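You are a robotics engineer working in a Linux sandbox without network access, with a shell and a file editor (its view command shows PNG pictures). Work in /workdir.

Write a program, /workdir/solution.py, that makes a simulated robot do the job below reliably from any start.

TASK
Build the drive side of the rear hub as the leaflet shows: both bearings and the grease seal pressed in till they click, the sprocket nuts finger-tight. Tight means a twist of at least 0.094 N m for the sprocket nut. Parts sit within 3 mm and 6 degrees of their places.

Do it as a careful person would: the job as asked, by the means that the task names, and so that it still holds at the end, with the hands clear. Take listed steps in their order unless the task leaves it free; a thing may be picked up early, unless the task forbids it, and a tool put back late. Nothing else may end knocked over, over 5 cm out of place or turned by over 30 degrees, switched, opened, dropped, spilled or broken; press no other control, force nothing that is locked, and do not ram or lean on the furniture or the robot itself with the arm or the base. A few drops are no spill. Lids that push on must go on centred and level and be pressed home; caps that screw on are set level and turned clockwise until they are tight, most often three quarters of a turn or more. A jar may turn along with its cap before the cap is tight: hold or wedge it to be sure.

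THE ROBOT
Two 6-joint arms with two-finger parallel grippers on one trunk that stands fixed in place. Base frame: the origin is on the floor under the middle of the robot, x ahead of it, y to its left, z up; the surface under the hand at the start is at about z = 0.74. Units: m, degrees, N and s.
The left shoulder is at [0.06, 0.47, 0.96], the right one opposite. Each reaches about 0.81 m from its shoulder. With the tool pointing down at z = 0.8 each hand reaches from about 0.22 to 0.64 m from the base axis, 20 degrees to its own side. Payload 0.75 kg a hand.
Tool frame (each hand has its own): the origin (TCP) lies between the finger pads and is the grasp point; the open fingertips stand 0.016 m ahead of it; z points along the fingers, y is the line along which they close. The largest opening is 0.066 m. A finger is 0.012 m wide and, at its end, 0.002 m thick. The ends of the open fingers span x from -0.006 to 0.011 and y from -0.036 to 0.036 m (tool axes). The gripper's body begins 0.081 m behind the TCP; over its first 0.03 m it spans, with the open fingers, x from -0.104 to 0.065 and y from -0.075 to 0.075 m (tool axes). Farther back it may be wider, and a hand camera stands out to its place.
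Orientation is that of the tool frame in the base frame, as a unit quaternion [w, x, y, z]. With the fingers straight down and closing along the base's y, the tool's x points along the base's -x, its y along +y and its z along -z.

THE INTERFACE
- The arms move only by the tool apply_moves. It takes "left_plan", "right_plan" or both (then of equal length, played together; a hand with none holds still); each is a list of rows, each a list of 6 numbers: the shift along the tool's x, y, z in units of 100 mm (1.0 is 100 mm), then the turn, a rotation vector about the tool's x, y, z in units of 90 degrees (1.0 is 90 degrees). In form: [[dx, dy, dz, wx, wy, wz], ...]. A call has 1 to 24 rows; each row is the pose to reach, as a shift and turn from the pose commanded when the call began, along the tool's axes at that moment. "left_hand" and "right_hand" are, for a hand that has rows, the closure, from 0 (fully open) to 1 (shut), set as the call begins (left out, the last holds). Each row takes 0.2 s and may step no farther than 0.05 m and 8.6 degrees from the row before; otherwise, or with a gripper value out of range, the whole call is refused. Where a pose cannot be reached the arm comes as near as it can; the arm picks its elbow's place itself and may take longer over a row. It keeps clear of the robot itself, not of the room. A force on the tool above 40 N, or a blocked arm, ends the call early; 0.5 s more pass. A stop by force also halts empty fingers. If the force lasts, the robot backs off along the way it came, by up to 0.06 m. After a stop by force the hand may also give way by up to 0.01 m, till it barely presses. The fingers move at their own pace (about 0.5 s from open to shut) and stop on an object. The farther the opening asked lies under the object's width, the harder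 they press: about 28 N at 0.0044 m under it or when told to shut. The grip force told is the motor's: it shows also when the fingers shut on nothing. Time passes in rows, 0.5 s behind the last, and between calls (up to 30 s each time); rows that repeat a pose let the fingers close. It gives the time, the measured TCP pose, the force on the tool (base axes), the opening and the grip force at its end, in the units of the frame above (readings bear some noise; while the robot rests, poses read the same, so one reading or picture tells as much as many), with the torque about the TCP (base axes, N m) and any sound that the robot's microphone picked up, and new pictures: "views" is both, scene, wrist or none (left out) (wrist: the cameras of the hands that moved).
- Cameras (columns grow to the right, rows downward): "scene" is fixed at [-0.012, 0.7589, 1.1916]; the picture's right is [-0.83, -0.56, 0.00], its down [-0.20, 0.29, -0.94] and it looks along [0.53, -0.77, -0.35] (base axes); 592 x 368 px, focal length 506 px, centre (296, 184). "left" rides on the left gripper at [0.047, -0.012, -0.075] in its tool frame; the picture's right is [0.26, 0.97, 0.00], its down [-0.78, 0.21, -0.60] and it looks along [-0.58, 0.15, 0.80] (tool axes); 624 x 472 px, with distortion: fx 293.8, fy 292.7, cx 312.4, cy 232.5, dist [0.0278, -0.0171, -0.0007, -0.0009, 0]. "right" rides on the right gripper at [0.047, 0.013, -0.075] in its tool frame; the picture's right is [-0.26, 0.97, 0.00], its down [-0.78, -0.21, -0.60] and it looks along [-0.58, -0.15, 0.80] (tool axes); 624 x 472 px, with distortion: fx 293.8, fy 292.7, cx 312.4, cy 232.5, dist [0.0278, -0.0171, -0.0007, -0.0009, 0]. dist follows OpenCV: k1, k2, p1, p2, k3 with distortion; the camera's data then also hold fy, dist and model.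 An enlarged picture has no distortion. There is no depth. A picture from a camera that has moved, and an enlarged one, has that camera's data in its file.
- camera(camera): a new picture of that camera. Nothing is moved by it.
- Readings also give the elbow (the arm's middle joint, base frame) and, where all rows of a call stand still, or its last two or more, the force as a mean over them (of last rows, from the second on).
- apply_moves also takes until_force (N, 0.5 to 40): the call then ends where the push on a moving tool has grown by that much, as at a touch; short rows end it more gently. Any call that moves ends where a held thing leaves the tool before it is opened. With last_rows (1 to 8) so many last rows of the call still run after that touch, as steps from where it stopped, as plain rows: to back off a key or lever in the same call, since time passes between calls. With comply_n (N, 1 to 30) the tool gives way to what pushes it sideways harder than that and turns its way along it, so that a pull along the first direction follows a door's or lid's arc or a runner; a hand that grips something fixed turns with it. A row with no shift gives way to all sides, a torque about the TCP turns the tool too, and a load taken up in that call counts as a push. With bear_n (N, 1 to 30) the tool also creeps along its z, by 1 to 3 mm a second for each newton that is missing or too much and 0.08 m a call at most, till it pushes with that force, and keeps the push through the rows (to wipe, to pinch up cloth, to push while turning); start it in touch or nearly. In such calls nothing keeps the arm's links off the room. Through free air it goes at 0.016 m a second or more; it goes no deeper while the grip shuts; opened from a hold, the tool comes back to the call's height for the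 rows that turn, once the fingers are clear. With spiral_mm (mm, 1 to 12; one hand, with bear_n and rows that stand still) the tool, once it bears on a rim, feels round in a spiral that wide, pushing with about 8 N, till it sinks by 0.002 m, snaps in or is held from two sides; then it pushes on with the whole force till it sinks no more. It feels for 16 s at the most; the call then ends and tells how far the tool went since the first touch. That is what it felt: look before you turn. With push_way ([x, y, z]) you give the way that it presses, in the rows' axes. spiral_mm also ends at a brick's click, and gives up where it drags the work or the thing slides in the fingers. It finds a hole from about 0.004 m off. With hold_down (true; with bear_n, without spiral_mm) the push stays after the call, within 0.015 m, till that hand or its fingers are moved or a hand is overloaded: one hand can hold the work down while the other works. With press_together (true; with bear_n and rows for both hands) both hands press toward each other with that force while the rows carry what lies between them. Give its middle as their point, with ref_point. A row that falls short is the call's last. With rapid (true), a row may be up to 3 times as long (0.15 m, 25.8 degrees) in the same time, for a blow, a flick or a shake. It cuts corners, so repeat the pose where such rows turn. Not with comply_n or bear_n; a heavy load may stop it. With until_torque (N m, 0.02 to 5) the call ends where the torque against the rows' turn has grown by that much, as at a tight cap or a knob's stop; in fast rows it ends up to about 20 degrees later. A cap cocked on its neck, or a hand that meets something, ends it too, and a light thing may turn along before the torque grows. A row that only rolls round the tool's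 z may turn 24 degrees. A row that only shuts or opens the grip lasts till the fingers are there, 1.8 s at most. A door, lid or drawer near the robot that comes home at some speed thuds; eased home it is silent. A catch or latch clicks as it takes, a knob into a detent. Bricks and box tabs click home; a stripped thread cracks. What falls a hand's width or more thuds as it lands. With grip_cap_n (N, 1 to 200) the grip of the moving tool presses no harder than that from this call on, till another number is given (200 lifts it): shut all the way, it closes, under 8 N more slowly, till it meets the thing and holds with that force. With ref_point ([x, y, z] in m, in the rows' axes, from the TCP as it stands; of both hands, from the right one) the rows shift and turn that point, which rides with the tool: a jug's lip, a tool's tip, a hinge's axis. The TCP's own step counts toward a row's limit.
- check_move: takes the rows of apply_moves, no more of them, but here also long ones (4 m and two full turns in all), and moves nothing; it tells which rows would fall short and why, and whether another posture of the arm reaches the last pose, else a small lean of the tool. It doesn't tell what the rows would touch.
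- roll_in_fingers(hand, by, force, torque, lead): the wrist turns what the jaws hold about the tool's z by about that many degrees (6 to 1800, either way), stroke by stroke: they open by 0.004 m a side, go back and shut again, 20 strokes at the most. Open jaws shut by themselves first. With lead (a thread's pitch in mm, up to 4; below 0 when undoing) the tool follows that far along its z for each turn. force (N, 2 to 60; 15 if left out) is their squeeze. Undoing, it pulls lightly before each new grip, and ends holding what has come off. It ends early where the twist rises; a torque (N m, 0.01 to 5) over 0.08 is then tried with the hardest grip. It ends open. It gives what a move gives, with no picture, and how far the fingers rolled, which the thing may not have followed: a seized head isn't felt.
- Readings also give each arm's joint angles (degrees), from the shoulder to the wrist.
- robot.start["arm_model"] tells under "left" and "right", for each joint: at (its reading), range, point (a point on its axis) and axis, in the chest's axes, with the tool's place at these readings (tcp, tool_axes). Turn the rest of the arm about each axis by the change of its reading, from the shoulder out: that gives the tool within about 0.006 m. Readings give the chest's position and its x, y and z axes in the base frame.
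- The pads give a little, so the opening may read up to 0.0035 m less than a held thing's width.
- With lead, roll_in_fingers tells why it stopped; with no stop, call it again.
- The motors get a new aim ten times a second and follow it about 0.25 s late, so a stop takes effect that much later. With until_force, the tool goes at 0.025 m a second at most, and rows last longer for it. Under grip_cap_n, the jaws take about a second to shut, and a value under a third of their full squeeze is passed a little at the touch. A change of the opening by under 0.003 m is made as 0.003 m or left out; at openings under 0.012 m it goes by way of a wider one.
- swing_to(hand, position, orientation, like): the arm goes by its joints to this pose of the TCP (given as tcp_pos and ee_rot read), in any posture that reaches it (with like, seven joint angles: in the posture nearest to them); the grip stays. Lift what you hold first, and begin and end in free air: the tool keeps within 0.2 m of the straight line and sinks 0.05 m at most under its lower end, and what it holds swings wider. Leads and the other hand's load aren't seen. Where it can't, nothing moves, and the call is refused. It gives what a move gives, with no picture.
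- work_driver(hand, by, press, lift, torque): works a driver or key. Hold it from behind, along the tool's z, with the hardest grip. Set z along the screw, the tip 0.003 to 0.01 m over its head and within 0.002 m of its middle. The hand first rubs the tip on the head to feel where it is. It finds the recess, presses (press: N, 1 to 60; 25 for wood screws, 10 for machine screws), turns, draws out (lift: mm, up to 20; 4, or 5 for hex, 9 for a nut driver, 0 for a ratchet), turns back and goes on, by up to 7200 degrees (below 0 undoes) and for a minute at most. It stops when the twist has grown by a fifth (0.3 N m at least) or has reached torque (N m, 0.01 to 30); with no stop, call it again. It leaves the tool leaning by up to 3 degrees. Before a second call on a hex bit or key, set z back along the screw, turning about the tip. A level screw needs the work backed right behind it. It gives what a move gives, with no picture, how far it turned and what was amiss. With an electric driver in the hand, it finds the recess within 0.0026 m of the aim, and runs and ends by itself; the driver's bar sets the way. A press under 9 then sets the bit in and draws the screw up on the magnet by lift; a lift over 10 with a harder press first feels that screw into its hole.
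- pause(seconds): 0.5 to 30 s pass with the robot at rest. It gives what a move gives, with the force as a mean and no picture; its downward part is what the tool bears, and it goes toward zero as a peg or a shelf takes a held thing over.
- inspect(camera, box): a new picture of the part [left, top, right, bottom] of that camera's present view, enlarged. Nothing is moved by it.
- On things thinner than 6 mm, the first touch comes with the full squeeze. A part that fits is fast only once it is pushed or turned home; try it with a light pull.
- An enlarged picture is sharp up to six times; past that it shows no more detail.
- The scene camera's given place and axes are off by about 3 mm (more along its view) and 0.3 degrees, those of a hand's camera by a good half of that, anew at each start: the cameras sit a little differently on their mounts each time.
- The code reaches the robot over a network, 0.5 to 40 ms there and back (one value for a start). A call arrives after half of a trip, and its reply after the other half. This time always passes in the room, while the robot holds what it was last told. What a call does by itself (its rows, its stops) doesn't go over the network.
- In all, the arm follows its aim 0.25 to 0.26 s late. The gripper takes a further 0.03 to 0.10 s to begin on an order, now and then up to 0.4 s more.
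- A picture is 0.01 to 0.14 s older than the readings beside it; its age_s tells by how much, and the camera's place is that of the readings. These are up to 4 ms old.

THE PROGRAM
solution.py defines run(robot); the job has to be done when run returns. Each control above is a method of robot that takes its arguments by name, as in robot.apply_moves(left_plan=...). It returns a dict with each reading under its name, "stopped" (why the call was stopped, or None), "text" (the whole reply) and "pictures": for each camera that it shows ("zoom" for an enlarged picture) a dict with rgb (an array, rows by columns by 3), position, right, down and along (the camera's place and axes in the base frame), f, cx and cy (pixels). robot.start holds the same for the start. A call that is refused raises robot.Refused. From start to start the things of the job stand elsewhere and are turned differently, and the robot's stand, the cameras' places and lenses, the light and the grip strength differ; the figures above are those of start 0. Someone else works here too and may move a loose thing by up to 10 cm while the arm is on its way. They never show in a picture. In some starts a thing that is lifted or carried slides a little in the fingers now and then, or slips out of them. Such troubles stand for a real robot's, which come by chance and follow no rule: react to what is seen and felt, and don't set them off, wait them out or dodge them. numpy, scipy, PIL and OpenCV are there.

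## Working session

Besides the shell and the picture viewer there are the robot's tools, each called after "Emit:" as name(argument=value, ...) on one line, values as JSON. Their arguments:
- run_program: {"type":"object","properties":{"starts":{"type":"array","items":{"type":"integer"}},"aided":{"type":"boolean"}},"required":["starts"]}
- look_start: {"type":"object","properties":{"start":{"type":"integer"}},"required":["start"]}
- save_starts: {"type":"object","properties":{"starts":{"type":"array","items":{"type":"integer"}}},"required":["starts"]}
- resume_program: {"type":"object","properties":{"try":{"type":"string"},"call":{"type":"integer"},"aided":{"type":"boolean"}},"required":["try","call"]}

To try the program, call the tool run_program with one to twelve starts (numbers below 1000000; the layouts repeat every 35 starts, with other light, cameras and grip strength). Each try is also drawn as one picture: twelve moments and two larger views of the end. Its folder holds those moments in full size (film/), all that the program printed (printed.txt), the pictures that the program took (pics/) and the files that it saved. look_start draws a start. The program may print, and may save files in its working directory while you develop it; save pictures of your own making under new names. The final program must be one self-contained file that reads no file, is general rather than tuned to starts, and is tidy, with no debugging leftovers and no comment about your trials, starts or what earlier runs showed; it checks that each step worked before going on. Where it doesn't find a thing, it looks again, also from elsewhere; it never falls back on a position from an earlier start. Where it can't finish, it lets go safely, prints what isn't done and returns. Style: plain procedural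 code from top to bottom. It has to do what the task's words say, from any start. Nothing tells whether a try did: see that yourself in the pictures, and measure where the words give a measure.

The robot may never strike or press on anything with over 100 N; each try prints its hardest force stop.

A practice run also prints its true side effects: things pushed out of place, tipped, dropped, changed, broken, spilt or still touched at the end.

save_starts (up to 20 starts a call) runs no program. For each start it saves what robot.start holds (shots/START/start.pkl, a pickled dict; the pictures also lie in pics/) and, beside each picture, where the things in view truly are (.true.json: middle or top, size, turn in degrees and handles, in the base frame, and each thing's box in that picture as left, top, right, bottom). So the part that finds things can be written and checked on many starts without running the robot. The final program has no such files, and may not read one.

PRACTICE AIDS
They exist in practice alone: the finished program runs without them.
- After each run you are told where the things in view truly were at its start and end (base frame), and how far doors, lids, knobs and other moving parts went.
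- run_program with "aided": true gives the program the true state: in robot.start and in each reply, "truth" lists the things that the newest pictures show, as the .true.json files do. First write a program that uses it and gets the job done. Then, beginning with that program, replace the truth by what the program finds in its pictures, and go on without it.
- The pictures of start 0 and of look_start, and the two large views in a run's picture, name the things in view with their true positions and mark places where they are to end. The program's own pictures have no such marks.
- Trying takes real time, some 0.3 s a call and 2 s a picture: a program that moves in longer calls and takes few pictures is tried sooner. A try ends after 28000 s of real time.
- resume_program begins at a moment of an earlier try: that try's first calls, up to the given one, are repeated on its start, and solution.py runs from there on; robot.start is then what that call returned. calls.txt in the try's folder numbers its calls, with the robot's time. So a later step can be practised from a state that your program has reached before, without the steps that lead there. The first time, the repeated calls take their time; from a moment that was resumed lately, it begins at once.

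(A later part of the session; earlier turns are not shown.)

Emit:
run_program(starts=[0,1,2,4,5,7,12,13,17,18])

```text
start 0: the program ran to its end; ended at 2380 s after 1340 calls; force stops 1, the hardest at 42 N; side effects: none; picture: runs/062_start0/film.png
truly, at the start (base frame, m): distance tube middle [0.63, 0.356, 0.772], turned -63.0 degrees; sealing ring middle [0.6, 0.3, 0.765], turned -90.0 degrees; cush rubber middle [0.46, 0.147, 0.759], turned 121.0 degrees; cush rubber middle [0.473, 0.337, 0.759], turned -98.0 degrees; cush rubber middle [0.503, 0.24, 0.759], turned 101.0 degrees; cush rubber middle [0.393, 0.245, 0.759], turned 92.0 degrees; flanged sleeve middle [0.356, 0.146, 0.756], turned -144.0 degrees; sprocket carrier middle [0.575, -0.185, 0.769], turned -90.0 degrees; axle collar middle [0.346, 0.085, 0.759], turned 138.0 degrees; rear sprocket middle [0.423, -0.27, 0.762], turned -90.0 degrees; hub bearing middle [0.643, 0.251, 0.755], turned 49.0 degrees; carrier bearing middle [0.657, -0.305, 0.753], turned -119.0 degrees; grease seal middle [0.517, -0.301, 0.753], turned 2.0 degrees; sprocket nut middle [0.404, 0.067, 0.754], turned -90.0 degrees; sprocket nut middle [0.351, -0.093, 0.754], turned -132.0 degrees; sprocket nut middle [0.561, 0.16, 0.754], turned -86.0 degrees
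truly, at the end (base frame, m): distance tube middle [0.537, -0.004, 0.798], turned -70.0 degrees; sealing ring middle [0.536, -0.004, 0.83], turned -159.0 degrees; cush rubber middle [0.491, -0.005, 0.819], turned -179.0 degrees; cush rubber middle [0.538, -0.049, 0.819], turned -89.0 degrees; cush rubber middle [0.535, 0.041, 0.819], turned 91.0 degrees; cush rubber middle [0.581, -0.002, 0.819], turned 1.0 degrees; sprocket carrier middle [0.537, -0.003, 0.837], turned 3.0 degrees; axle collar middle [0.536, -0.004, 0.859], turned 52.0 degrees; rear sprocket middle [0.536, -0.003, 0.842], turned -178.0 degrees; hub bearing middle [0.536, -0.004, 0.828], turned 30.0 degrees; grease seal middle [0.537, -0.003, 0.853], turned -60.0 degrees; sprocket nut middle [0.534, 0.047, 0.85], turned -178.0 degrees; sprocket nut middle [0.539, -0.053, 0.85], turned -55.0 degrees; sprocket nut middle [0.586, -0.001, 0.85], turned -151.0 degrees; sprocket nut middle [0.487, -0.006, 0.85], turned 60.0 degrees; bearing driver middle [0.391, 0.3, 0.78], turned -90.0 degrees
real 4383 cpu 261 mem 225 done 17 | The drive side of the hub is built.

start 1: the program ran to its end; ended at 1964 s after 1156 calls; force stops 0; side effects: none; picture: runs/062_start1/film.png
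truly, at the start (base frame, m): distance tube middle [0.356, 0.171, 0.772], turned 154.0 degrees; sealing ring middle [0.55, 0.4, 0.765], turned -90.0 degrees; cush rubber middle [0.445, 0.25, 0.759], turned -90.0 degrees; cush rubber middle [0.489, 0.302, 0.759], turned -91.0 degrees; cush rubber middle [0.445, 0.374, 0.759], turned -90.0 degrees; cush rubber middle [0.445, 0.436, 0.759], turned -90.0 degrees; flanged sleeve middle [0.273, 0.319, 0.75], turned 25.0 degrees; sprocket carrier middle [0.525, -0.085, 0.769], turned -90.0 degrees; axle collar middle [0.377, 0.344, 0.759], turned -89.0 degrees; rear sprocket middle [0.373, -0.17, 0.762], turned -90.0 degrees; hub bearing middle [0.606, 0.307, 0.753], turned 154.0 degrees; carrier bearing middle [0.604, -0.254, 0.754], turned -46.0 degrees; grease seal middle [0.459, -0.22, 0.753], turned -76.0 degrees; sprocket nut middle [0.342, 0.466, 0.754], turned -159.0 degrees; sprocket nut middle [0.353, 0.005, 0.754], turned 11.0 degrees; sprocket nut middle [0.516, 0.235, 0.754], turned 123.0 degrees
truly, at the end (base frame, m): sprocket carrier middle [0.479, 0.101, 0.837], turned -93.0 degrees; axle collar middle [0.479, 0.101, 0.859], turned -167.0 degrees; rear sprocket middle [0.479, 0.101, 0.842], turned 177.0 degrees; grease seal middle [0.479, 0.101, 0.853], turned -139.0 degrees; sprocket nut middle [0.529, 0.099, 0.85], turned 68.0 degrees; sprocket nut middle [0.481, 0.151, 0.85], turned 65.0 degrees; bearing driver middle [0.339, 0.4, 0.78], turned -90.0 degrees
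real 3408 cpu 244 mem 220 done 17 | The drive side of the hub is built.

start 2: the program ran to its end; ended at 1100 s after 724 calls; force stops 8, the hardest at 40 N; side effects: none; picture: runs/062_start2/film.png
truly, at the start (base frame, m): distance tube middle [0.691, 0.291, 0.75], turned -88.0 degrees; sealing ring middle [0.6, 0.4, 0.765], turned -90.0 degrees; cush rubber middle [0.584, 0.318, 0.759], turned 45.0 degrees; cush rubber middle [0.495, 0.312, 0.759], turned -90.0 degrees; cush rubber middle [0.464, 0.408, 0.759], turned 140.0 degrees; cush rubber middle [0.391, 0.247, 0.759], turned 111.0 degrees; flanged sleeve middle [0.388, 0.34, 0.756], turned -111.0 degrees; sprocket carrier middle [0.59, -0.124, 0.769], turned -79.0 degrees; axle collar middle [0.672, 0.335, 0.752], turned 91.0 degrees; rear sprocket middle [0.423, -0.17, 0.762], turned -90.0 degrees; hub bearing middle [0.329, 0.164, 0.751], turned 109.0 degrees; carrier bearing middle [0.545, -0.24, 0.755], turned 54.0 degrees; grease seal middle [0.475, -0.237, 0.753], turned -82.0 degrees; sprocket nut middle [0.533, 0.44, 0.754], turned -140.0 degrees; sprocket nut middle [0.508, 0.346, 0.754], turned -84.0 degrees; sprocket nut middle [0.41, 0.132, 0.754], turned -91.0 degrees
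truly, at the end (base frame, m): sealing ring middle [0.53, 0.1, 0.83], turned -54.0 degrees; cush rubber middle [0.531, 0.055, 0.819], turned -89.0 degrees; cush rubber middle [0.574, 0.099, 0.819], turned 0.0 degrees; cush rubber middle [0.486, 0.1, 0.819], turned 178.0 degrees; cush rubber middle [0.529, 0.144, 0.819], turned 90.0 degrees; flanged sleeve middle [0.53, 0.1, 0.841], turned -171.0 degrees; sprocket carrier middle [0.491, -0.017, 0.785], turned -58.0 degrees; axle collar middle [0.672, 0.335, 0.752], turned 91.0 degrees; rear sprocket middle [0.423, -0.17, 0.762], turned -90.0 degrees; hub bearing middle [0.53, 0.1, 0.828], turned -81.0 degrees; carrier bearing middle [0.545, -0.24, 0.755], turned 54.0 degrees; grease seal middle [0.475, -0.237, 0.753], turned -82.0 degrees; sprocket nut middle [0.508, 0.346, 0.754], turned -84.0 degrees; sprocket nut middle [0.41, 0.132, 0.754], turned -92.0 degrees; sprocket nut middle [0.343, 0.076, 0.754], turned 14.0 degrees; bearing driver middle [0.39, 0.4, 0.78], turned -90.0 degrees
real 1522 cpu 234 mem 222 done 8 | Not done: carrier, carrier bearing, seal, collar, sprocket, nut, nut, nut, nut

start 4: the program ran to its end; ended at 2496 s after 1584 calls; force stops 0; side effects: none; picture: runs/062_start4/film.png
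truly, at the start (base frame, m): sealing ring middle [0.55, 0.3, 0.765], turned -90.0 degrees; cush rubber middle [0.41, 0.143, 0.759], turned -146.0 degrees; cush rubber middle [0.509, 0.177, 0.759], turned -106.0 degrees; cush rubber middle [0.417, 0.261, 0.759], turned 102.0 degrees; cush rubber middle [0.434, 0.355, 0.759], turned -111.0 degrees; flanged sleeve middle [0.608, 0.196, 0.752], turned -146.0 degrees; sprocket carrier middle [0.525, -0.185, 0.769], turned -90.0 degrees; axle collar middle [0.323, 0.163, 0.759], turned 26.0 degrees; rear sprocket middle [0.373, -0.27, 0.762], turned -90.0 degrees; hub bearing middle [0.574, 0.351, 0.755], turned 38.0 degrees; carrier bearing middle [0.544, -0.33, 0.755], turned 167.0 degrees; grease seal middle [0.603, -0.325, 0.752], turned 3.0 degrees; sprocket nut middle [0.329, 0.113, 0.754], turned -27.0 degrees; sprocket nut middle [0.274, 0.08, 0.746], turned 176.0 degrees; sprocket nut middle [0.298, -0.122, 0.754], turned -42.0 degrees; sprocket nut middle [0.356, -0.025, 0.754], turned -107.0 degrees
truly, at the end (base frame, m): sprocket carrier middle [0.478, 0.002, 0.837], turned -93.0 degrees; axle collar middle [0.478, 0.002, 0.859], turned -172.0 degrees; rear sprocket middle [0.478, 0.002, 0.842], turned 177.0 degrees; grease seal middle [0.478, 0.002, 0.853], turned -159.0 degrees; sprocket nut middle [0.481, 0.052, 0.85], turned -20.0 degrees; sprocket nut middle [0.528, -0.001, 0.85], turned 55.0 degrees; sprocket nut middle [0.476, -0.048, 0.85], turned -161.0 degrees; sprocket nut middle [0.429, 0.005, 0.85], turned 167.0 degrees; bearing driver middle [0.339, 0.301, 0.78], turned -90.0 degrees
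real 4593 cpu 269 mem 225 done 17 | The drive side of the hub is built.

start 5: the program ran to its end; ended at 1323 s after 870 calls; force stops 1, the hardest at 40 N; side effects: none; picture: runs/062_start5/film.png
truly, at the start (base frame, m): distance tube middle [0.638, 0.154, 0.772], turned -176.0 degrees; sealing ring middle [0.65, 0.3, 0.765], turned -90.0 degrees; cush rubber middle [0.504, 0.162, 0.759], turned -27.0 degrees; cush rubber middle [0.47, -0.119, 0.759], turned 91.0 degrees; cush rubber middle [0.551, 0.325, 0.759], turned 139.0 degrees; cush rubber middle [0.381, 0.268, 0.756], turned -7.0 degrees; flanged sleeve middle [0.455, -0.034, 0.756], turned -157.0 degrees; sprocket carrier middle [0.644, -0.193, 0.769], turned 29.0 degrees; axle collar middle [0.379, 0.063, 0.754], turned -83.0 degrees; rear sprocket middle [0.473, -0.27, 0.762], turned -90.0 degrees; hub bearing middle [0.706, 0.27, 0.753], turned 62.0 degrees; carrier bearing middle [0.66, -0.315, 0.755], turned -90.0 degrees; grease seal middle [0.557, -0.325, 0.753], turned 154.0 degrees; sprocket nut middle [0.67, 0.131, 0.754], turned -163.0 degrees; sprocket nut middle [0.453, 0.186, 0.754], turned -25.0 degrees; sprocket nut middle [0.393, 0.133, 0.754], turned 10.0 degrees
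truly, at the end (base frame, m): distance tube middle [0.579, 0.0, 0.798], turned -145.0 degrees; sealing ring middle [0.579, 0.0, 0.83], turned -87.0 degrees; cush rubber middle [0.581, 0.045, 0.819], turned 89.0 degrees; cush rubber middle [0.534, 0.002, 0.819], turned 179.0 degrees; cush rubber middle [0.577, -0.045, 0.819], turned -91.0 degrees; cush rubber middle [0.624, -0.002, 0.819], turned -1.0 degrees; flanged sleeve middle [0.579, 0.0, 0.841], turned -154.0 degrees; sprocket carrier middle [0.579, 0.0, 0.837], turned 87.0 degrees; axle collar middle [0.579, 0.0, 0.859], turned 67.0 degrees; rear sprocket middle [0.579, 0.0, 0.842], turned 177.0 degrees; hub bearing middle [0.579, 0.0, 0.828], turned 44.0 degrees; grease seal middle [0.579, 0.0, 0.853], turned -109.0 degrees; sprocket nut middle [0.67, 0.131, 0.754], turned -163.0 degrees; sprocket nut middle [0.453, 0.186, 0.754], turned -25.0 degrees; sprocket nut middle [0.529, 0.003, 0.85], turned -124.0 degrees; sprocket nut middle [0.367, 0.019, 0.745], turned -52.0 degrees
real 2307 cpu 222 mem 223 done 13 | Not done: nut, nut, nut, nut

start 7: the program ran to its end; ended at 631 s after 459 calls; force stops 0; side effects: none; picture: runs/062_start7/film.png
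truly, at the start (base frame, m): distance tube middle [0.5, 0.465, 0.772], turned -2.0 degrees; sealing ring middle [0.65, 0.45, 0.765], turned -90.0 degrees; cush rubber middle [0.565, 0.293, 0.759], turned -106.0 degrees; cush rubber middle [0.379, 0.268, 0.755], turned -3.0 degrees; cush rubber middle [0.587, 0.487, 0.759], turned -5.0 degrees; cush rubber middle [0.429, 0.511, 0.759], turned 68.0 degrees; flanged sleeve middle [0.428, 0.185, 0.756], turned 43.0 degrees; sprocket carrier middle [0.625, -0.035, 0.769], turned -90.0 degrees; axle collar middle [0.452, 0.278, 0.759], turned 133.0 degrees; rear sprocket middle [0.473, -0.12, 0.762], turned -90.0 degrees; hub bearing middle [0.659, 0.32, 0.755], turned -179.0 degrees; carrier bearing middle [0.5, -0.004, 0.755], turned 46.0 degrees; grease seal middle [0.618, -0.174, 0.753], turned -74.0 degrees; sprocket nut middle [0.456, 0.053, 0.754], turned -148.0 degrees; sprocket nut middle [0.396, 0.375, 0.754], turned 81.0 degrees; sprocket nut middle [0.532, 0.417, 0.754], turned 24.0 degrees
truly, at the end (base frame, m): sealing ring middle [0.579, 0.151, 0.833], turned -129.0 degrees; cush rubber middle [0.58, 0.106, 0.819], turned -90.0 degrees; cush rubber middle [0.535, 0.15, 0.819], turned -180.0 degrees; cush rubber middle [0.58, 0.194, 0.819], turned 90.0 degrees; cush rubber middle [0.625, 0.152, 0.819], turned 1.0 degrees; flanged sleeve middle [0.58, 0.15, 0.841], turned 73.0 degrees; sprocket carrier middle [0.625, -0.035, 0.769], turned -90.0 degrees; axle collar middle [0.452, 0.278, 0.759], turned 133.0 degrees; rear sprocket middle [0.473, -0.12, 0.762], turned -90.0 degrees; hub bearing middle [0.58, 0.15, 0.828], turned 164.0 degrees; carrier bearing middle [0.5, -0.004, 0.755], turned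 46.0 degrees; grease seal middle [0.618, -0.174, 0.753], turned -74.0 degrees; sprocket nut middle [0.456, 0.053, 0.754], turned -148.0 degrees; sprocket nut middle [0.396, 0.375, 0.754], turned 81.0 degrees; sprocket nut middle [0.532, 0.417, 0.754], turned 24.0 degrees; sprocket nut middle [0.401, 0.142, 0.754], turned -140.0 degrees
real 1147 cpu 185 mem 221 done 8 | Not done: carrier, carrier bearing, seal, collar, sprocket, nut, nut, nut, nut

start 12: the program ran to its end; ended at 3177 s after 1666 calls; force stops 0; side effects: none; picture: runs/062_start12/film.png
truly, at the start (base frame, m): distance tube middle [0.307, 0.104, 0.75], turned 90.0 degrees; sealing ring middle [0.6, 0.3, 0.765], turned -90.0 degrees; cush rubber middle [0.399, -0.126, 0.759], turned 7.0 degrees; cush rubber middle [0.596, 0.136, 0.759], turned -2.0 degrees; cush rubber middle [0.495, 0.274, 0.759], turned -90.0 degrees; cush rubber middle [0.495, 0.336, 0.759], turned -90.0 degrees; flanged sleeve middle [0.468, -0.128, 0.756], turned -47.0 degrees; sprocket carrier middle [0.575, -0.185, 0.769], turned -90.0 degrees; axle collar middle [0.359, 0.216, 0.759], turned -27.0 degrees; rear sprocket middle [0.423, -0.27, 0.762], turned -90.0 degrees; hub bearing middle [0.643, 0.233, 0.755], turned 59.0 degrees; carrier bearing middle [0.659, -0.293, 0.752], turned -19.0 degrees; grease seal middle [0.509, -0.345, 0.753], turned 106.0 degrees; sprocket nut middle [0.552, 0.112, 0.754], turned 124.0 degrees; sprocket nut middle [0.329, 0.056, 0.746], turned 94.0 degrees; sprocket nut middle [0.341, -0.08, 0.754], turned -101.0 degrees
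truly, at the end (base frame, m): sealing ring middle [0.533, -0.002, 0.83], turned -154.0 degrees; cush rubber middle [0.534, -0.047, 0.819], turned -89.0 degrees; cush rubber middle [0.578, -0.001, 0.819], turned 1.0 degrees; cush rubber middle [0.488, -0.002, 0.819], turned -179.0 degrees; cush rubber middle [0.532, 0.043, 0.819], turned 90.0 degrees; flanged sleeve middle [0.533, -0.001, 0.841], turned -13.0 degrees; sprocket carrier middle [0.532, -0.001, 0.837], turned 1.0 degrees; axle collar middle [0.533, -0.002, 0.859], turned -124.0 degrees; rear sprocket middle [0.532, -0.001, 0.842], turned 1.0 degrees; hub bearing middle [0.533, -0.002, 0.828], turned 42.0 degrees; sprocket nut middle [0.533, -0.051, 0.85], turned 163.0 degrees; sprocket nut middle [0.582, -0.001, 0.85], turned 1.0 degrees; sprocket nut middle [0.482, -0.002, 0.85], turned -86.0 degrees; sprocket nut middle [0.532, 0.049, 0.85], turned -62.0 degrees; bearing driver middle [0.391, 0.299, 0.78], turned -90.0 degrees
real 5978 cpu 303 mem 269 done 17 | The drive side of the hub is built.

start 13: the program ran to its end; ended at 1317 s after 923 calls; force stops 19, the hardest at 40 N; side effects: none; picture: runs/062_start13/film.png
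truly, at the start (base frame, m): distance tube middle [0.378, 0.374, 0.772], turned -67.0 degrees; sealing ring middle [0.55, 0.5, 0.765], turned -90.0 degrees; cush rubber middle [0.276, 0.36, 0.756], turned 141.0 degrees; cush rubber middle [0.552, 0.399, 0.759], turned -2.0 degrees; cush rubber middle [0.469, 0.422, 0.759], turned -24.0 degrees; cush rubber middle [0.51, 0.56, 0.759], turned 80.0 degrees; flanged sleeve middle [0.284, 0.124, 0.753], turned 49.0 degrees; sprocket carrier middle [0.525, 0.015, 0.769], turned -90.0 degrees; axle collar middle [0.408, 0.545, 0.759], turned 60.0 degrees; rear sprocket middle [0.373, -0.07, 0.762], turned -90.0 degrees; hub bearing middle [0.584, 0.559, 0.755], turned 98.0 degrees; carrier bearing middle [0.506, -0.091, 0.755], turned 104.0 degrees; grease seal middle [0.474, -0.237, 0.744], turned 92.0 degrees; sprocket nut middle [0.423, 0.36, 0.754], turned 101.0 degrees; sprocket nut middle [0.377, 0.444, 0.754], turned 146.0 degrees; sprocket nut middle [0.53, 0.333, 0.754], turned -79.0 degrees
truly, at the end (base frame, m): sprocket carrier middle [0.48, 0.2, 0.837], turned 0.0 degrees; axle collar middle [0.48, 0.2, 0.859], turned 30.0 degrees; rear sprocket middle [0.453, -0.032, 0.758], turned -51.0 degrees; grease seal middle [0.48, 0.2, 0.853], turned 52.0 degrees; sprocket nut middle [0.423, 0.36, 0.754], turned 101.0 degrees; sprocket nut middle [0.377, 0.444, 0.754], turned 146.0 degrees; sprocket nut middle [0.438, 0.068, 0.754], turned -54.0 degrees; bearing driver middle [0.34, 0.5, 0.78], turned -90.0 degrees; rear hub middle [0.48, 0.2, 0.813], turned -90.0 degrees; hub job board middle [0.445, 0.2, 0.754], turned -90.0 degrees
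real 2141 cpu 281 mem 221 done 12 | Not done: sprocket, nut, nut, nut, nut

start 17: the program ran to its end; ended at 2849 s after 1731 calls; force stops 7, the hardest at 40 N; side effects: none; picture: runs/062_start17/film.png
truly, at the start (base frame, m): distance tube middle [0.731, 0.411, 0.75], turned -89.0 degrees; sealing ring middle [0.65, 0.35, 0.765], turned -90.0 degrees; cush rubber middle [0.545, 0.2, 0.759], turned -90.0 degrees; cush rubber middle [0.545, 0.262, 0.759], turned -90.0 degrees; cush rubber middle [0.454, 0.277, 0.759], turned -69.0 degrees; cush rubber middle [0.545, 0.386, 0.759], turned -90.0 degrees; flanged sleeve middle [0.481, 0.205, 0.756], turned 172.0 degrees; sprocket carrier middle [0.625, -0.135, 0.769], turned -90.0 degrees; axle collar middle [0.722, 0.268, 0.752], turned -89.0 degrees; rear sprocket middle [0.473, -0.22, 0.762], turned -90.0 degrees; hub bearing middle [0.384, 0.201, 0.753], turned 128.0 degrees; carrier bearing middle [0.659, -0.251, 0.755], turned 72.0 degrees; grease seal middle [0.515, -0.37, 0.744], turned 48.0 degrees; sprocket nut middle [0.671, 0.227, 0.754], turned -32.0 degrees; sprocket nut middle [0.626, 0.201, 0.754], turned 92.0 degrees; sprocket nut middle [0.404, 0.089, 0.754], turned -151.0 degrees
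truly, at the end (base frame, m): sprocket carrier middle [0.583, 0.049, 0.837], turned 177.0 degrees; axle collar middle [0.582, 0.049, 0.859], turned 45.0 degrees; rear sprocket middle [0.583, 0.049, 0.842], turned -3.0 degrees; grease seal middle [0.583, 0.049, 0.853], turned -126.0 degrees; sprocket nut middle [0.633, 0.046, 0.85], turned -116.0 degrees; sprocket nut middle [0.585, 0.099, 0.85], turned 113.0 degrees; sprocket nut middle [0.58, -0.001, 0.85], turned -123.0 degrees; bearing driver middle [0.441, 0.35, 0.78], turned -90.0 degrees
real 5020 cpu 292 mem 222 done 16 | Not done: nut

start 18: the program ran to its end; ended at 1014 s after 629 calls; force stops 2, the hardest at 43 N; side effects: none; picture: runs/062_start18/film.png
truly, at the start (base frame, m): distance tube middle [0.316, 0.002, 0.772], turned -128.0 degrees; sealing ring middle [0.55, 0.25, 0.765], turned -90.0 degrees; cush rubber middle [0.445, 0.1, 0.759], turned -90.0 degrees; cush rubber middle [0.41, 0.154, 0.759], turned 82.0 degrees; cush rubber middle [0.445, 0.224, 0.759], turned -90.0 degrees; cush rubber middle [0.442, 0.314, 0.759], turned 95.0 degrees; flanged sleeve middle [0.35, 0.052, 0.756], turned 108.0 degrees; sprocket carrier middle [0.542, -0.27, 0.769], turned -91.0 degrees; axle collar middle [0.272, 0.17, 0.752], turned 91.0 degrees; rear sprocket middle [0.373, -0.32, 0.762], turned -90.0 degrees; hub bearing middle [0.58, 0.203, 0.755], turned -113.0 degrees; carrier bearing middle [0.589, -0.462, 0.746], turned -173.0 degrees; grease seal middle [0.324, -0.374, 0.753], turned -102.0 degrees; sprocket nut middle [0.297, 0.057, 0.754], turned 53.0 degrees; sprocket nut middle [0.306, -0.065, 0.754], turned -14.0 degrees; sprocket nut middle [0.317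, -0.034, 0.754], turned -168.0 degrees
truly, at the end (base frame, m): distance tube middle [0.48, -0.05, 0.798], turned -127.0 degrees; sealing ring middle [0.48, -0.05, 0.83], turned 150.0 degrees; cush rubber middle [0.435, -0.051, 0.819], turned -179.0 degrees; cush rubber middle [0.525, -0.051, 0.819], turned -1.0 degrees; cush rubber middle [0.481, -0.006, 0.819], turned 90.0 degrees; cush rubber middle [0.48, -0.094, 0.819], turned -91.0 degrees; flanged sleeve middle [0.48, -0.05, 0.841], turned 32.0 degrees; sprocket carrier middle [0.48, -0.051, 0.837], turned 0.0 degrees; axle collar middle [0.272, 0.17, 0.752], turned 91.0 degrees; rear sprocket middle [0.374, -0.303, 0.762], turned -70.0 degrees; hub bearing middle [0.48, -0.05, 0.828], turned -83.0 degrees; carrier bearing middle [0.48, -0.051, 0.843], turned 128.0 degrees; grease seal middle [0.327, -0.373, 0.753], turned -103.0 degrees; sprocket nut middle [0.297, 0.057, 0.754], turned 53.0 degrees; sprocket nut middle [0.306, -0.065, 0.754], turned -14.0 degrees; sprocket nut middle [0.317, -0.034, 0.754], turned -168.0 degrees
real 1660 cpu 338 mem 221 done 10 | Not done: seal, collar, sprocket, nut, nut, nut, nut
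```

```bash
cd /workdir/runs; ls 062_start0 | grep -v -E "^[fv][0-9]{3}|\.cell"; echo ---- 2; sed -n '/DONE sleeve/,$p' 062_start2/log.txt | cut -c1-260 | head -70
```

```text
calls.txt
film
film.png
fits.txt
log.txt
pics
printed.txt
solution.py
stop506.png
---- 2
DONE sleeve sim 615 real 1126 call 382
== carrier right [  60. -225.    0.] t 0 -> [ -26. -156.    0.] t 0 cost 0.2 0.2 tilt 21 21 w 53.8 rise 0
   refound ['carrier [-27.0, -157.2, 20.1] t0 0.94'] sim 649 real 1160 call 408
== carrier left [ -27. -157.    0.] t 0 -> [ 0.  0. 69.] t 0 cost 1.0 0.5 tilt 33 33 w 53.8 rise 0
  !! 423 apply_moves stopped in row 4 (left hand): the force on the tool passed its limit at 40 N (the readings are from after the stop); the commanded pose is now the measured one
     at ['follow', 'travel', 'set_down', 'move_part', 'fit_part'] left [0.4922, -0.0449, 0.8201] [53.1, 59.8, 0.0, 42.5, -13.6, 51.5, -147.2] [0.9, -1.5, 0.2] 0.0533
  !! 425 apply_moves stopped in row 5 (left hand): the force on the tool passed its limit at 40 N (the readings are from after the stop); the commanded pose is now the measured one
     at ['follow', 'slide', 'travel', 'set_down', 'move_part'] left [0.4907, -0.0403, 0.82] [53.1, 59.7, 0.0, 42.3, -13.8, 53.3, -147.9] [-0.6, -0.1, -1.1] 0.0533
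  !! 427 apply_moves stopped in row 6 (left hand): the held thing left the tool; the commanded pose is now the measured one
   seen carrier 0.48 831 [  5.6  -4.5  -1.2  -9.9 -10.6  -0.8]
   seen carrier 0.49 860 [-0.4  3.2 -0.1 10.4  0.4  1.4]
   refound ['carrier [-27.8, -142.7, 20.2] t0 0.86'] sim 702 real 1208 call 451
   NOT HOME
== carrier left [ -28. -143.    0.] t 0 -> [ 0.  0. 69.] t 0 cost 1.0 0.4 tilt 30 30 w 53.8 rise 0
  !! 464 apply_moves stopped in row 3 (left hand): the force on the tool passed its limit at 40 N (the readings are from after the stop); the commanded pose is now the measured one
     at ['follow', 'travel', 'set_down', 'move_part', 'fit_part'] left [0.4919, -0.0355, 0.8193] [53.2, 60.5, 0.0, 40.6, -15.2, 56.1, -141.4] [5.5, -7.0, -3.2] 0.0538
  !! 466 apply_moves stopped in row 5 (left hand): the force on the tool passed its limit at 40 N (the readings are from after the stop); the commanded pose is now the measured one
     at ['follow', 'slide', 'travel', 'set_down', 'move_part'] left [0.4873, -0.034, 0.8234] [53.6, 60.5, 0.0, 39.6, -15.0, 58.7, -142.0] [-10.5, 13.7, -2.0] 0.0538
  !! 468 apply_moves stopped in row 6 (left hand): the force on the tool passed its limit at 40 N (the readings are from after the stop); the commanded pose is now the measured one
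     at ['follow', 'travel', 'set_down', 'move_part', 'fit_part'] left [0.4855, -0.0326, 0.845] [53.7, 60.1, 0.0, 35.7, -14.6, 64.2, -143.4] [1.1, -0.3, -0.6] 0.0538
  !! 470 apply_moves stopped in row 4 (left hand): the force on the tool passed its limit at 40 N (the readings are from after the stop); the commanded pose is now the measured one
     at ['follow', 'slide', 'travel', 'set_down', 'move_part'] left [0.4842, -0.0294, 0.8435] [53.7, 60.1, 0.0, 36.0, -14.8, 64.9, -143.6] [-11.2, 14.3, -1.6] 0.0538
   SET DOWN FAILED 53.8
  !! 472 apply_moves stopped in row 4 (left hand): the force on the tool passed its limit at 40 N (the readings are from after the stop); the commanded pose is now the measured one
     at ['follow', 'travel', 'put_on_tray', 'put_away', 'fit_part'] left [0.4818, -0.0267, 0.8651] [53.7, 59.7, 0.0, 32.2, -14.2, 70.3, -145.6] [2.3, -3.3, -0.2] 0.0538
  !! 475 apply_moves stopped in row 4 (left hand): the force on the tool passed its limit at 40 N (the readings are from after the stop); the commanded pose is now the measured one
     at ['follow', 'travel', 'put_on_tray', 'put_away', 'fit_part'] left [0.4769, -0.0188, 0.8843] [53.7, 58.9, 0.0, 29.8, -14.0, 75.8, -147.6] [-12.3, 15.0, -4.5] 0.0538
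  !! 478 apply_moves heard: thud
     at ['grip', 'let_go', 'put_on_tray', 'put_away', 'fit_part'] left [0.4794, -0.0215, 0.9365] [53.7, 57.9, 0.0, 22.3, -13.9, 81.1, -149.3] [-8.4, 11.0, -3.0] 0.0617
   refound [] sim 910 real 1370 call 598
FAILED carrier sim 1097 real 1520 call 723
Not done: carrier, carrier bearing, seal, collar, sprocket, nut, nut, nut, nut
```

```bash
cd /workdir/runs; echo ---- 7; sed -n '/DONE rubber/,$p' 062_start7/log.txt | cut -c1-200 | tail -42; echo ---- 18; sed -n '/DONE carrier bearing/,$p' 062_start18/log.txt | cut -c1-260 | head -40
```

```text
---- 7
DONE rubber sim 446 real 921 call 280
== rubber left [-151.  362.    0.] t 0 -> [45.  0. 79.] t 22 cost 0.4 7.4 tilt 3 25 w 34.3 rise 6
   in [ 0.5  0.3 -0.6] [-1.9  1.  -3.5] 5.3
   rise 6.3 4.5
   seen rubber 0.94 296 [ 0.1  1.3  0.7 -0.1 -0.   1. ]
DONE rubber sim 474 real 953 call 301
== O-ring left [ 70. 300.  14.] t 0 -> [ 0.  0. 80.] t 0 cost 1.9 2.1 tilt 25 25 w 4.0 rise 6
   in [ 0.3 -0.5  0.6] [-1.1  1.1 -3.1] 3.5
   rise 4.9 4.5
   seen O-ring 0.88 152 [-0.4  1.3  1.  -1.1 -0.3 -0. ]
DONE O-ring sim 509 real 1004 call 331
== sleeve left [-152.   35.    0.] t 0 -> [ 0.  0. 86.] t 0 cost 0.2 0.3 tilt 18 18 w 16.6 rise 0
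   in [ 0.9 -0.2  0.9] [-1.1  0.8 -7.1] 6.0
   rise 0.3 -1.5
   seen sleeve 0.99 209 [ 0.3 -0.1 -0.1  0.2 -0.   0. ]
DONE sleeve sim 540 real 1040 call 354
== fetch carrier [  44. -185.    0.] None
   refound ['carrier [45.3, -185.4, 20.0] t0 0.96'] sim 547 real 1048 call 362
== fetch carrier [  45. -185.    0.] None
   refound ['carrier [44.8, -185.3, 21.3] t1 0.66'] sim 554 real 1055 call 370
== fetch carrier [  45. -185.    1.] None
   refound ['carrier [45.3, -185.4, 20.0] t0 0.96'] sim 560 real 1063 call 378
== fetch carrier [  45. -185.    0.] None
   refound ['carrier [45.4, -185.5, 20.0] t0 0.96'] sim 567 real 1072 call 386
== fetch carrier [  45. -185.    0.] None
   refound ['carrier [45.5, -185.6, 20.2] t0 0.89'] sim 574 real 1079 call 394
== fetch carrier [  46. -186.    0.] None
   refound ['carrier [45.5, -185.8, 20.0] t0 0.95'] sim 581 real 1087 call 402
== fetch carrier [  46. -186.    0.] None
   refound ['carrier [45.3, -185.4, 20.1] t0 0.95'] sim 588 real 1095 call 410
== fetch carrier [  45. -185.    0.] None
   refound ['carrier [45.3, -185.8, 20.0] t0 0.97'] sim 597 real 1107 call 422
== fetch carrier [  45. -186.    0.] None
   refound ['carrier [45.6, -185.7, 20.7] t1 0.80'] sim 604 real 1115 call 430
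== fetch carrier [  46. -186.    1.] None
   refound ['carrier [45.4, -185.4, 20.0] t0 0.95'] sim 614 real 1128 call 442
== fetch carrier [  45. -185.    0.] None
   refound ['carrier [45.4, -185.5, 20.0] t0 0.96'] sim 623 real 1141 call 454
== fetch carrier [  45. -186.    0.] None
   refound ['carrier [45.1, -185.4, 20.1] t0 0.96'] sim 626 real 1144 call 458
FAILED carrier sim 626 real 1144 call 458
Not done: carrier, carrier bearing, seal, collar, sprocket, nut, nut, nut, nut
---- 18
DONE carrier bearing sim 857 real 1438 call 573
== seal right [-156. -324.    0.] t 0 -> [  0.  -0. 101.] t 0 cost 1.5 1.4 tilt 30 30 w 40.0 rise 6
  !! 580 apply_moves stopped in row 3 (right hand): the force on the tool passed its limit at 42 N (the readings are from after the stop); the commanded pose is now the measured one
     at ['follow', 'slide', 'pick_up', 'move_part', 'fit_part'] right [0.3225, -0.3803, 0.7745] [5.3, 13.1, 0.0, 154.8, 123.7, 23.0, 20.0] [-4.5, -3.3, 6.5] 0.048
  !! 585 apply_moves stopped in row 1 (right hand): the force on the tool passed its limit at 43 N (the readings are from after the stop); the commanded pose is now the measured one
     at ['follow', 'settle', 'settle', 'pick_up', 'move_part'] right [0.323, -0.3811, 0.774] [5.1, 13.4, 0.0, 154.8, 124.3, 23.4, 20.9] [-4.3, -4.1, 5.9] 0.0478
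   PICK FAILED 47.8 False
   refound ['seal [-152.1, -322.7, 3.9] t0 0.90'] sim 888 real 1473 call 594
== fetch seal [-152. -323.    0.] None
   refound ['seal [-152.3, -322.4, 3.9] t0 0.88'] sim 899 real 1491 call 597
== fetch seal [-152. -322.    0.] None
   refound ['seal [-152.5, -322.4, 3.9] t0 0.90'] sim 910 real 1510 call 600
== fetch seal [-153. -322.    0.] None
   refound ['seal [-152.4, -322.5, 3.9] t0 0.89'] sim 921 real 1526 call 603
== fetch seal [-152. -322.    0.] None
   refound ['seal [-152.7, -322.4, 3.9] t0 0.89'] sim 933 real 1544 call 606
== fetch seal [-153. -322.    0.] None
   refound ['seal [-152.5, -322.2, 3.9] t0 0.89'] sim 944 real 1560 call 609
== fetch seal [-153. -322.    0.] None
   refound ['seal [-152.6, -322.5, 3.9] t0 0.90'] sim 956 real 1576 call 612
== fetch seal [-153. -323.    0.] None
   refound ['seal [-152.4, -322.5, 3.9] t0 0.89'] sim 967 real 1593 call 615
== fetch seal [-152. -322.    0.] None
   refound ['seal [-152.2, -322.5, 3.9] t0 0.89'] sim 978 real 1610 call 618
== fetch seal [-152. -323.    0.] None
   refound ['seal [-152.5, -322.4, 3.9] t0 0.89'] sim 990 real 1627 call 621
== fetch seal [-153. -322.    0.] None
   refound ['seal [-152.4, -322.6, 3.9] t0 0.89'] sim 1000 real 1642 call 624
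== fetch seal [-152. -323.    0.] None
   refound ['seal [-152.2, -322.5, 3.9] t0 0.90'] sim 1010 real 1658 call 627
FAILED seal sim 1010 real 1658 call 627
Not done: seal, collar, sprocket, nut, nut, nut, nut
```

```bash
cd /workdir/runs; echo ---- 13; sed -n '/DONE collar/,$p' 062_start13/log.txt | sed 's/stopped in row/row/; s/the force on the tool passed its limit at//; s/(the readings.*//; s/; the commanded.*//' | cut -c1-220 | head -24; echo ---- 5; sed -n '/DONE sprocket/,$p' 062_start5/log.txt | sed 's/stopped in row/row/; s/the force on the tool passed its limit at//; s/(the readings.*//; s/; the commanded.*//'| cut -c1-200 | head -70
```

```text
---- 13
DONE collar sim 890 real 1575 call 592
== sprocket left [-107. -270.   10.] t 0 -> [-1. -0. 91.] t 0 cost 0.2 2.1 tilt 15 15 w 44.5 rise 18
  !! 608 apply_moves row 5 (left hand):  40 N 
     at ['follow', 'travel', 'set_down', 'move_part', 'fit_part'] left [0.3237, -0.0522, 0.8446] [60.0, 50.2, 0.0, 52.4, 10.0, 71.0, 133.7] [2.4, -4.9, -2.2] 0.0436
  !! 611 apply_moves row 9 (left hand):  40 N 
     at ['follow', 'travel', 'set_down', 'move_part', 'fit_part'] left [0.3239, -0.0487, 0.9328] [60.0, 50.1, 0.0, 35.6, 9.0, 90.3, 132.8] [-10.4, 19.1, -8.4] 0.0436
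   SET DOWN FAILED 43.6
   refound ['sprocket [28.1, -210.6, 3.2] t0 0.94'] sim 933 real 1617 call 627
== sprocket left [  28. -211.    0.] t 0 -> [-1. -0. 91.] t 0 cost 0.4 2.2 tilt 21 21 w 44.5 rise 18
   PICK FAILED 65.6 False
   refound ['sprocket [27.5, -303.9, 3.0] t0 0.97'] sim 940 real 1626 call 633
== sprocket left [  28. -304.    0.] t 0 -> [-1. -0. 91.] t 0 cost 1.4 2.8 tilt 42 42 w 44.5 rise 18
  !! 648 apply_moves row 4 (left hand):  40 N 
     at ['follow', 'slide', 'pick_up', 'move_part', 'fit_part'] left [0.5211, -0.0513, 0.7647] [52.2, 64.7, 0.0, 48.5, -26.4, 30.7, -144.0] [-3.5, 5.6, 2.1] 0.0436
  !! 651 apply_moves row 4 (left hand):  40 N 
     at ['follow', 'travel', 'set_down', 'move_part', 'fit_part'] left [0.5187, -0.0481, 0.7669] [52.3, 64.1, 0.0, 48.7, -25.8, 32.4, -144.1] [1.3, -2.0, 0.1] 0.0436
  !! 653 apply_moves row 4 (left hand): the held thing left the tool
   seen sprocket 0.16 400 [-0.5  0.3 -0.5  2.4  1.  -0.3]
   seen sprocket 0.22 459 [-0.  -0.   8.7  2.1  0.4  0. ]
   refound ['sprocket [19.1, -297.0, 3.1] t0 0.91'] sim 993 real 1681 call 678
   NOT HOME
== sprocket left [  19. -297.    0.] t 0 -> [-1. -0. 91.] t 0 cost 1.2 2.7 tilt 39 39 w 44.5 rise 18
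  !! 688 apply_moves row 4 (left hand):  40 N 
     at ['follow', 'slide', 'pick_up', 'move_part', 'fit_part'] left [0.5119, -0.0459, 0.7647] [52.9, 64.0, 0.0, 48.4, -25.1, 35.3, -143.2] [-9.3, 10.8, 0.0] 0.0438
---- 5
DONE sprocket sim 1011 real 1642 call 696
== nut left [-187.  133.    0.] t 0 -> [-50.   0. 104.] t 0 cost 0.5 0.6 tilt 33 33 w 13.0 rise 0
   in [ 1.9 -1.4  1.6] [ 0.3 -2.3 -3.8] 5.9
   rise 0.6 -1.5
   seen nut 0.82 233 [ 0.   0.1  1.2  0.1  0.  -4.6]
== screw right 76 60 tilt 33 cam -0.5 [0. 0.]
   nut 0.96 [ 0.  -0.4  7.5] 58
   nut 0.92 [-0.4 -0.9  6.4] 15
   nut 0.88 [0.1 0.8 4.9] 15
   nut 0.88 [-0.2  0.7  3.5] 15
   nut 0.89 [-0.5 -0.7  2.5] 15
   nut 0.9 [0.1 0.2 1.4] 16
   nut 0.83 [-0.5  1.  -0.1] 15
   twist 0.16 25
   nut 0.86 [-0.2  1.  -0.1] 50
   nut 0.22 [0.5 2.8 0.4] 3
== screw right 76 60 tilt 33 cam -0.5 [0. 0.]
   nut 0.93 [0.3 4.2 0.1] 28
   nut 0.21 [-0.2  2.9  0.8] 3
== screw right 76 60 tilt 33 cam -0.5 [0. 0.]
   nut 0.93 [0.3 4.4 0. ] 27
   nut 0.28 [ 2.1  2.8 -1.8] 55
FAILED nut sim 1319 real 2305 call 869
Not done: nut, nut, nut, nut
```

```bash
cd /workdir/runs; for s in 0 5 17; do echo "-- $s"; grep -A1 "force on the tool" 062_start$s/log.txt | sed 's/stopped in row/row/; s/the force on the tool passed its limit at//; s/(the readings.*//' | cut -c1-200; done; cd ..; python3 - <<'EOF'
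from PIL import Image
ims=[Image.open(p).crop((150,60,520,300)).resize((555,360)) for p in ['runs/062_start2/stop423.png','runs/062_start2/stop464.png','runs/062_start18/stop580.png','runs/062_start0/stop506.png']]
m=Image.new('RGB',(1110,720))
for i,im in enumerate(ims): m.paste(im,(555*(i%2),360*(i//2)))
m.save('pics/m.png')
EOF
```

```text
-- 0
  !! 506 apply_moves row 1 (right hand):  42 N 
     at ['follow', 'press', 'push_home', 'fit_part', 'fit_part'] right [0.5291, -0.0121, 0.8714] [41.4, 47.3, 0.0, 58.6, 14.2, 42.5, 152.2] [-3.6, -3.1, 1.1] 0.0239
-- 5
  !! 479 apply_moves row 1 (right hand):  40 N 
     at ['follow', 'press', 'push_home', 'fit_part', 'fit_part'] right [0.5752, -0.0107, 0.8683] [38.4, 57.5, 0.0, 40.0, 15.1, 50.4, 148.1] [8.1, 6.3, 3.9] 0.024
-- 17
  !! 454 apply_moves row 4 (right hand):  40 N 
     at ['follow', 'travel', 'set_down', 'move_part', 'fit_part'] right [0.6211, -0.1464, 0.8266] [16.5, 57.9, 0.0, 59.0, 68.2, 54.3, 83.7] [3.9, 1.2, -1.4] 0.0532
  !! 456 apply_moves row 5 (right hand):  40 N 
     at ['follow', 'slide', 'travel', 'set_down', 'move_part'] right [0.6185, -0.1455, 0.8267] [16.5, 57.8, 0.0, 59.7, 69.3, 54.6, 85.4] [5.1, 1.3, -2.3] 0.0532
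  !! 458 apply_moves row 6 (right hand):  40 N 
     at ['follow', 'travel', 'set_down', 'move_part', 'fit_part'] right [0.6186, -0.1419, 0.8401] [16.5, 57.5, 0.0, 58.2, 69.2, 56.6, 90.0] [1.4, 0.1, -1.6] 0.0532
--
  !! 489 apply_moves row 4 (right hand):  40 N 
     at ['follow', 'travel', 'set_down', 'move_part', 'fit_part'] right [0.6017, -0.1232, 0.827] [43.7, 51.3, 0.0, 70.0, -68.8, 41.3, -85.7] [3.1, 3.1, -2.1] 0.0532
  !! 495 apply_moves row 1 (right hand):  40 N 
     at ['follow', 'settle', 'settle', 'hover', 'set_down'] right [0.5609, 0.0546, 0.9213] [55.2, 62.4, 0.0, 30.6, -47.6, 49.7, -116.2] [-9.6, -14.4, -1.8] 0.0532
--
  !! 1667 apply_moves row 2 (left hand):  40 N 
     at ['follow', 'swing', 'stroke', 'screw_down', '<genexpr>'] left [0.6219, 0.0448, 0.8746] [43.2, 58.0, 0.0, 42.0, -32.2, 44.6, 64.5] [4.2, -5.2, 3.4] 0.0
--
  !! 1724 apply_moves row 2 (left hand):  40 N 
     at ['follow', 'swing', 'stroke', 'screw_down', '<genexpr>'] left [0.6229, 0.0478, 0.8745] [42.8, 57.7, 0.0, 42.4, -31.4, 44.6, 62.7] [-9.5, 8.4, 1.0] 0.0
```

View /workdir/pics/m.png

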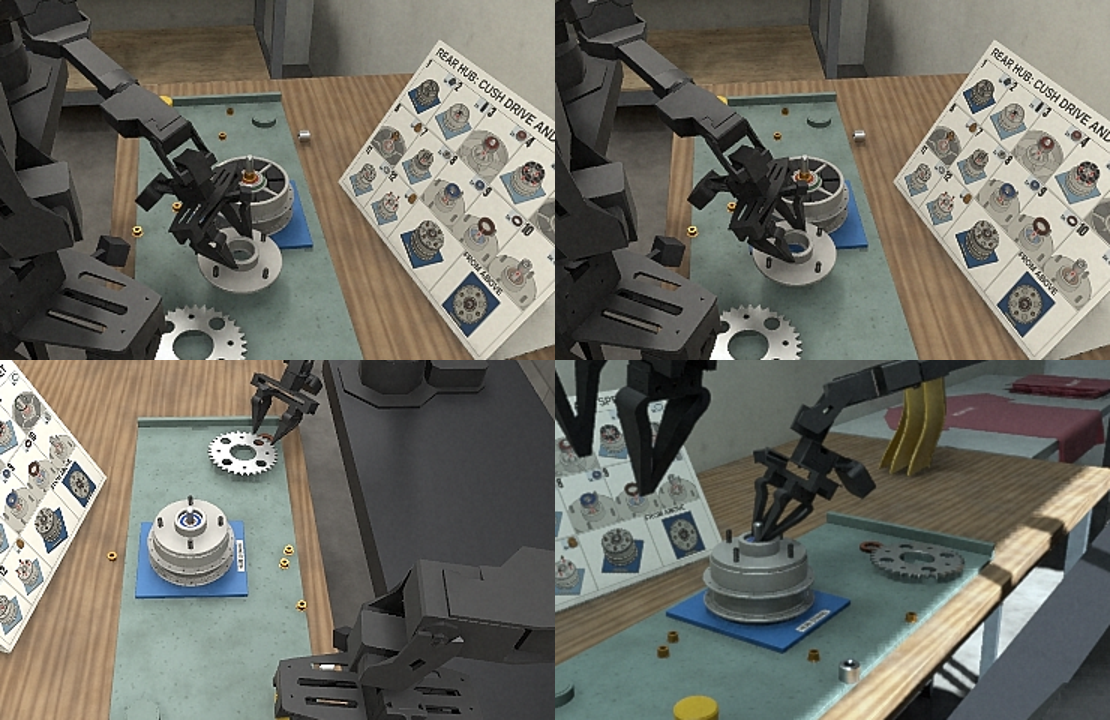

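```bash
cd /workdir/runs; sed -n '645,649p' 062_start13/calls.txt | cut -c1-420; sed -n '/DONE sprocket/,$p' 062_start17/log.txt | sed 's/stopped in row/row/; s/the force on the tool passed its limit at//; s/(the readings.*//; s/; the commanded.*//'| cut -c1-100 | tail -52 | tr '\n' ';' | sed 's/  */ /g'
```

```text
645 958.7 s apply_moves
646 959.4 s apply_moves
647 960.8 s apply_moves
648 962.2 s apply_moves
649 962.2 s camera
```

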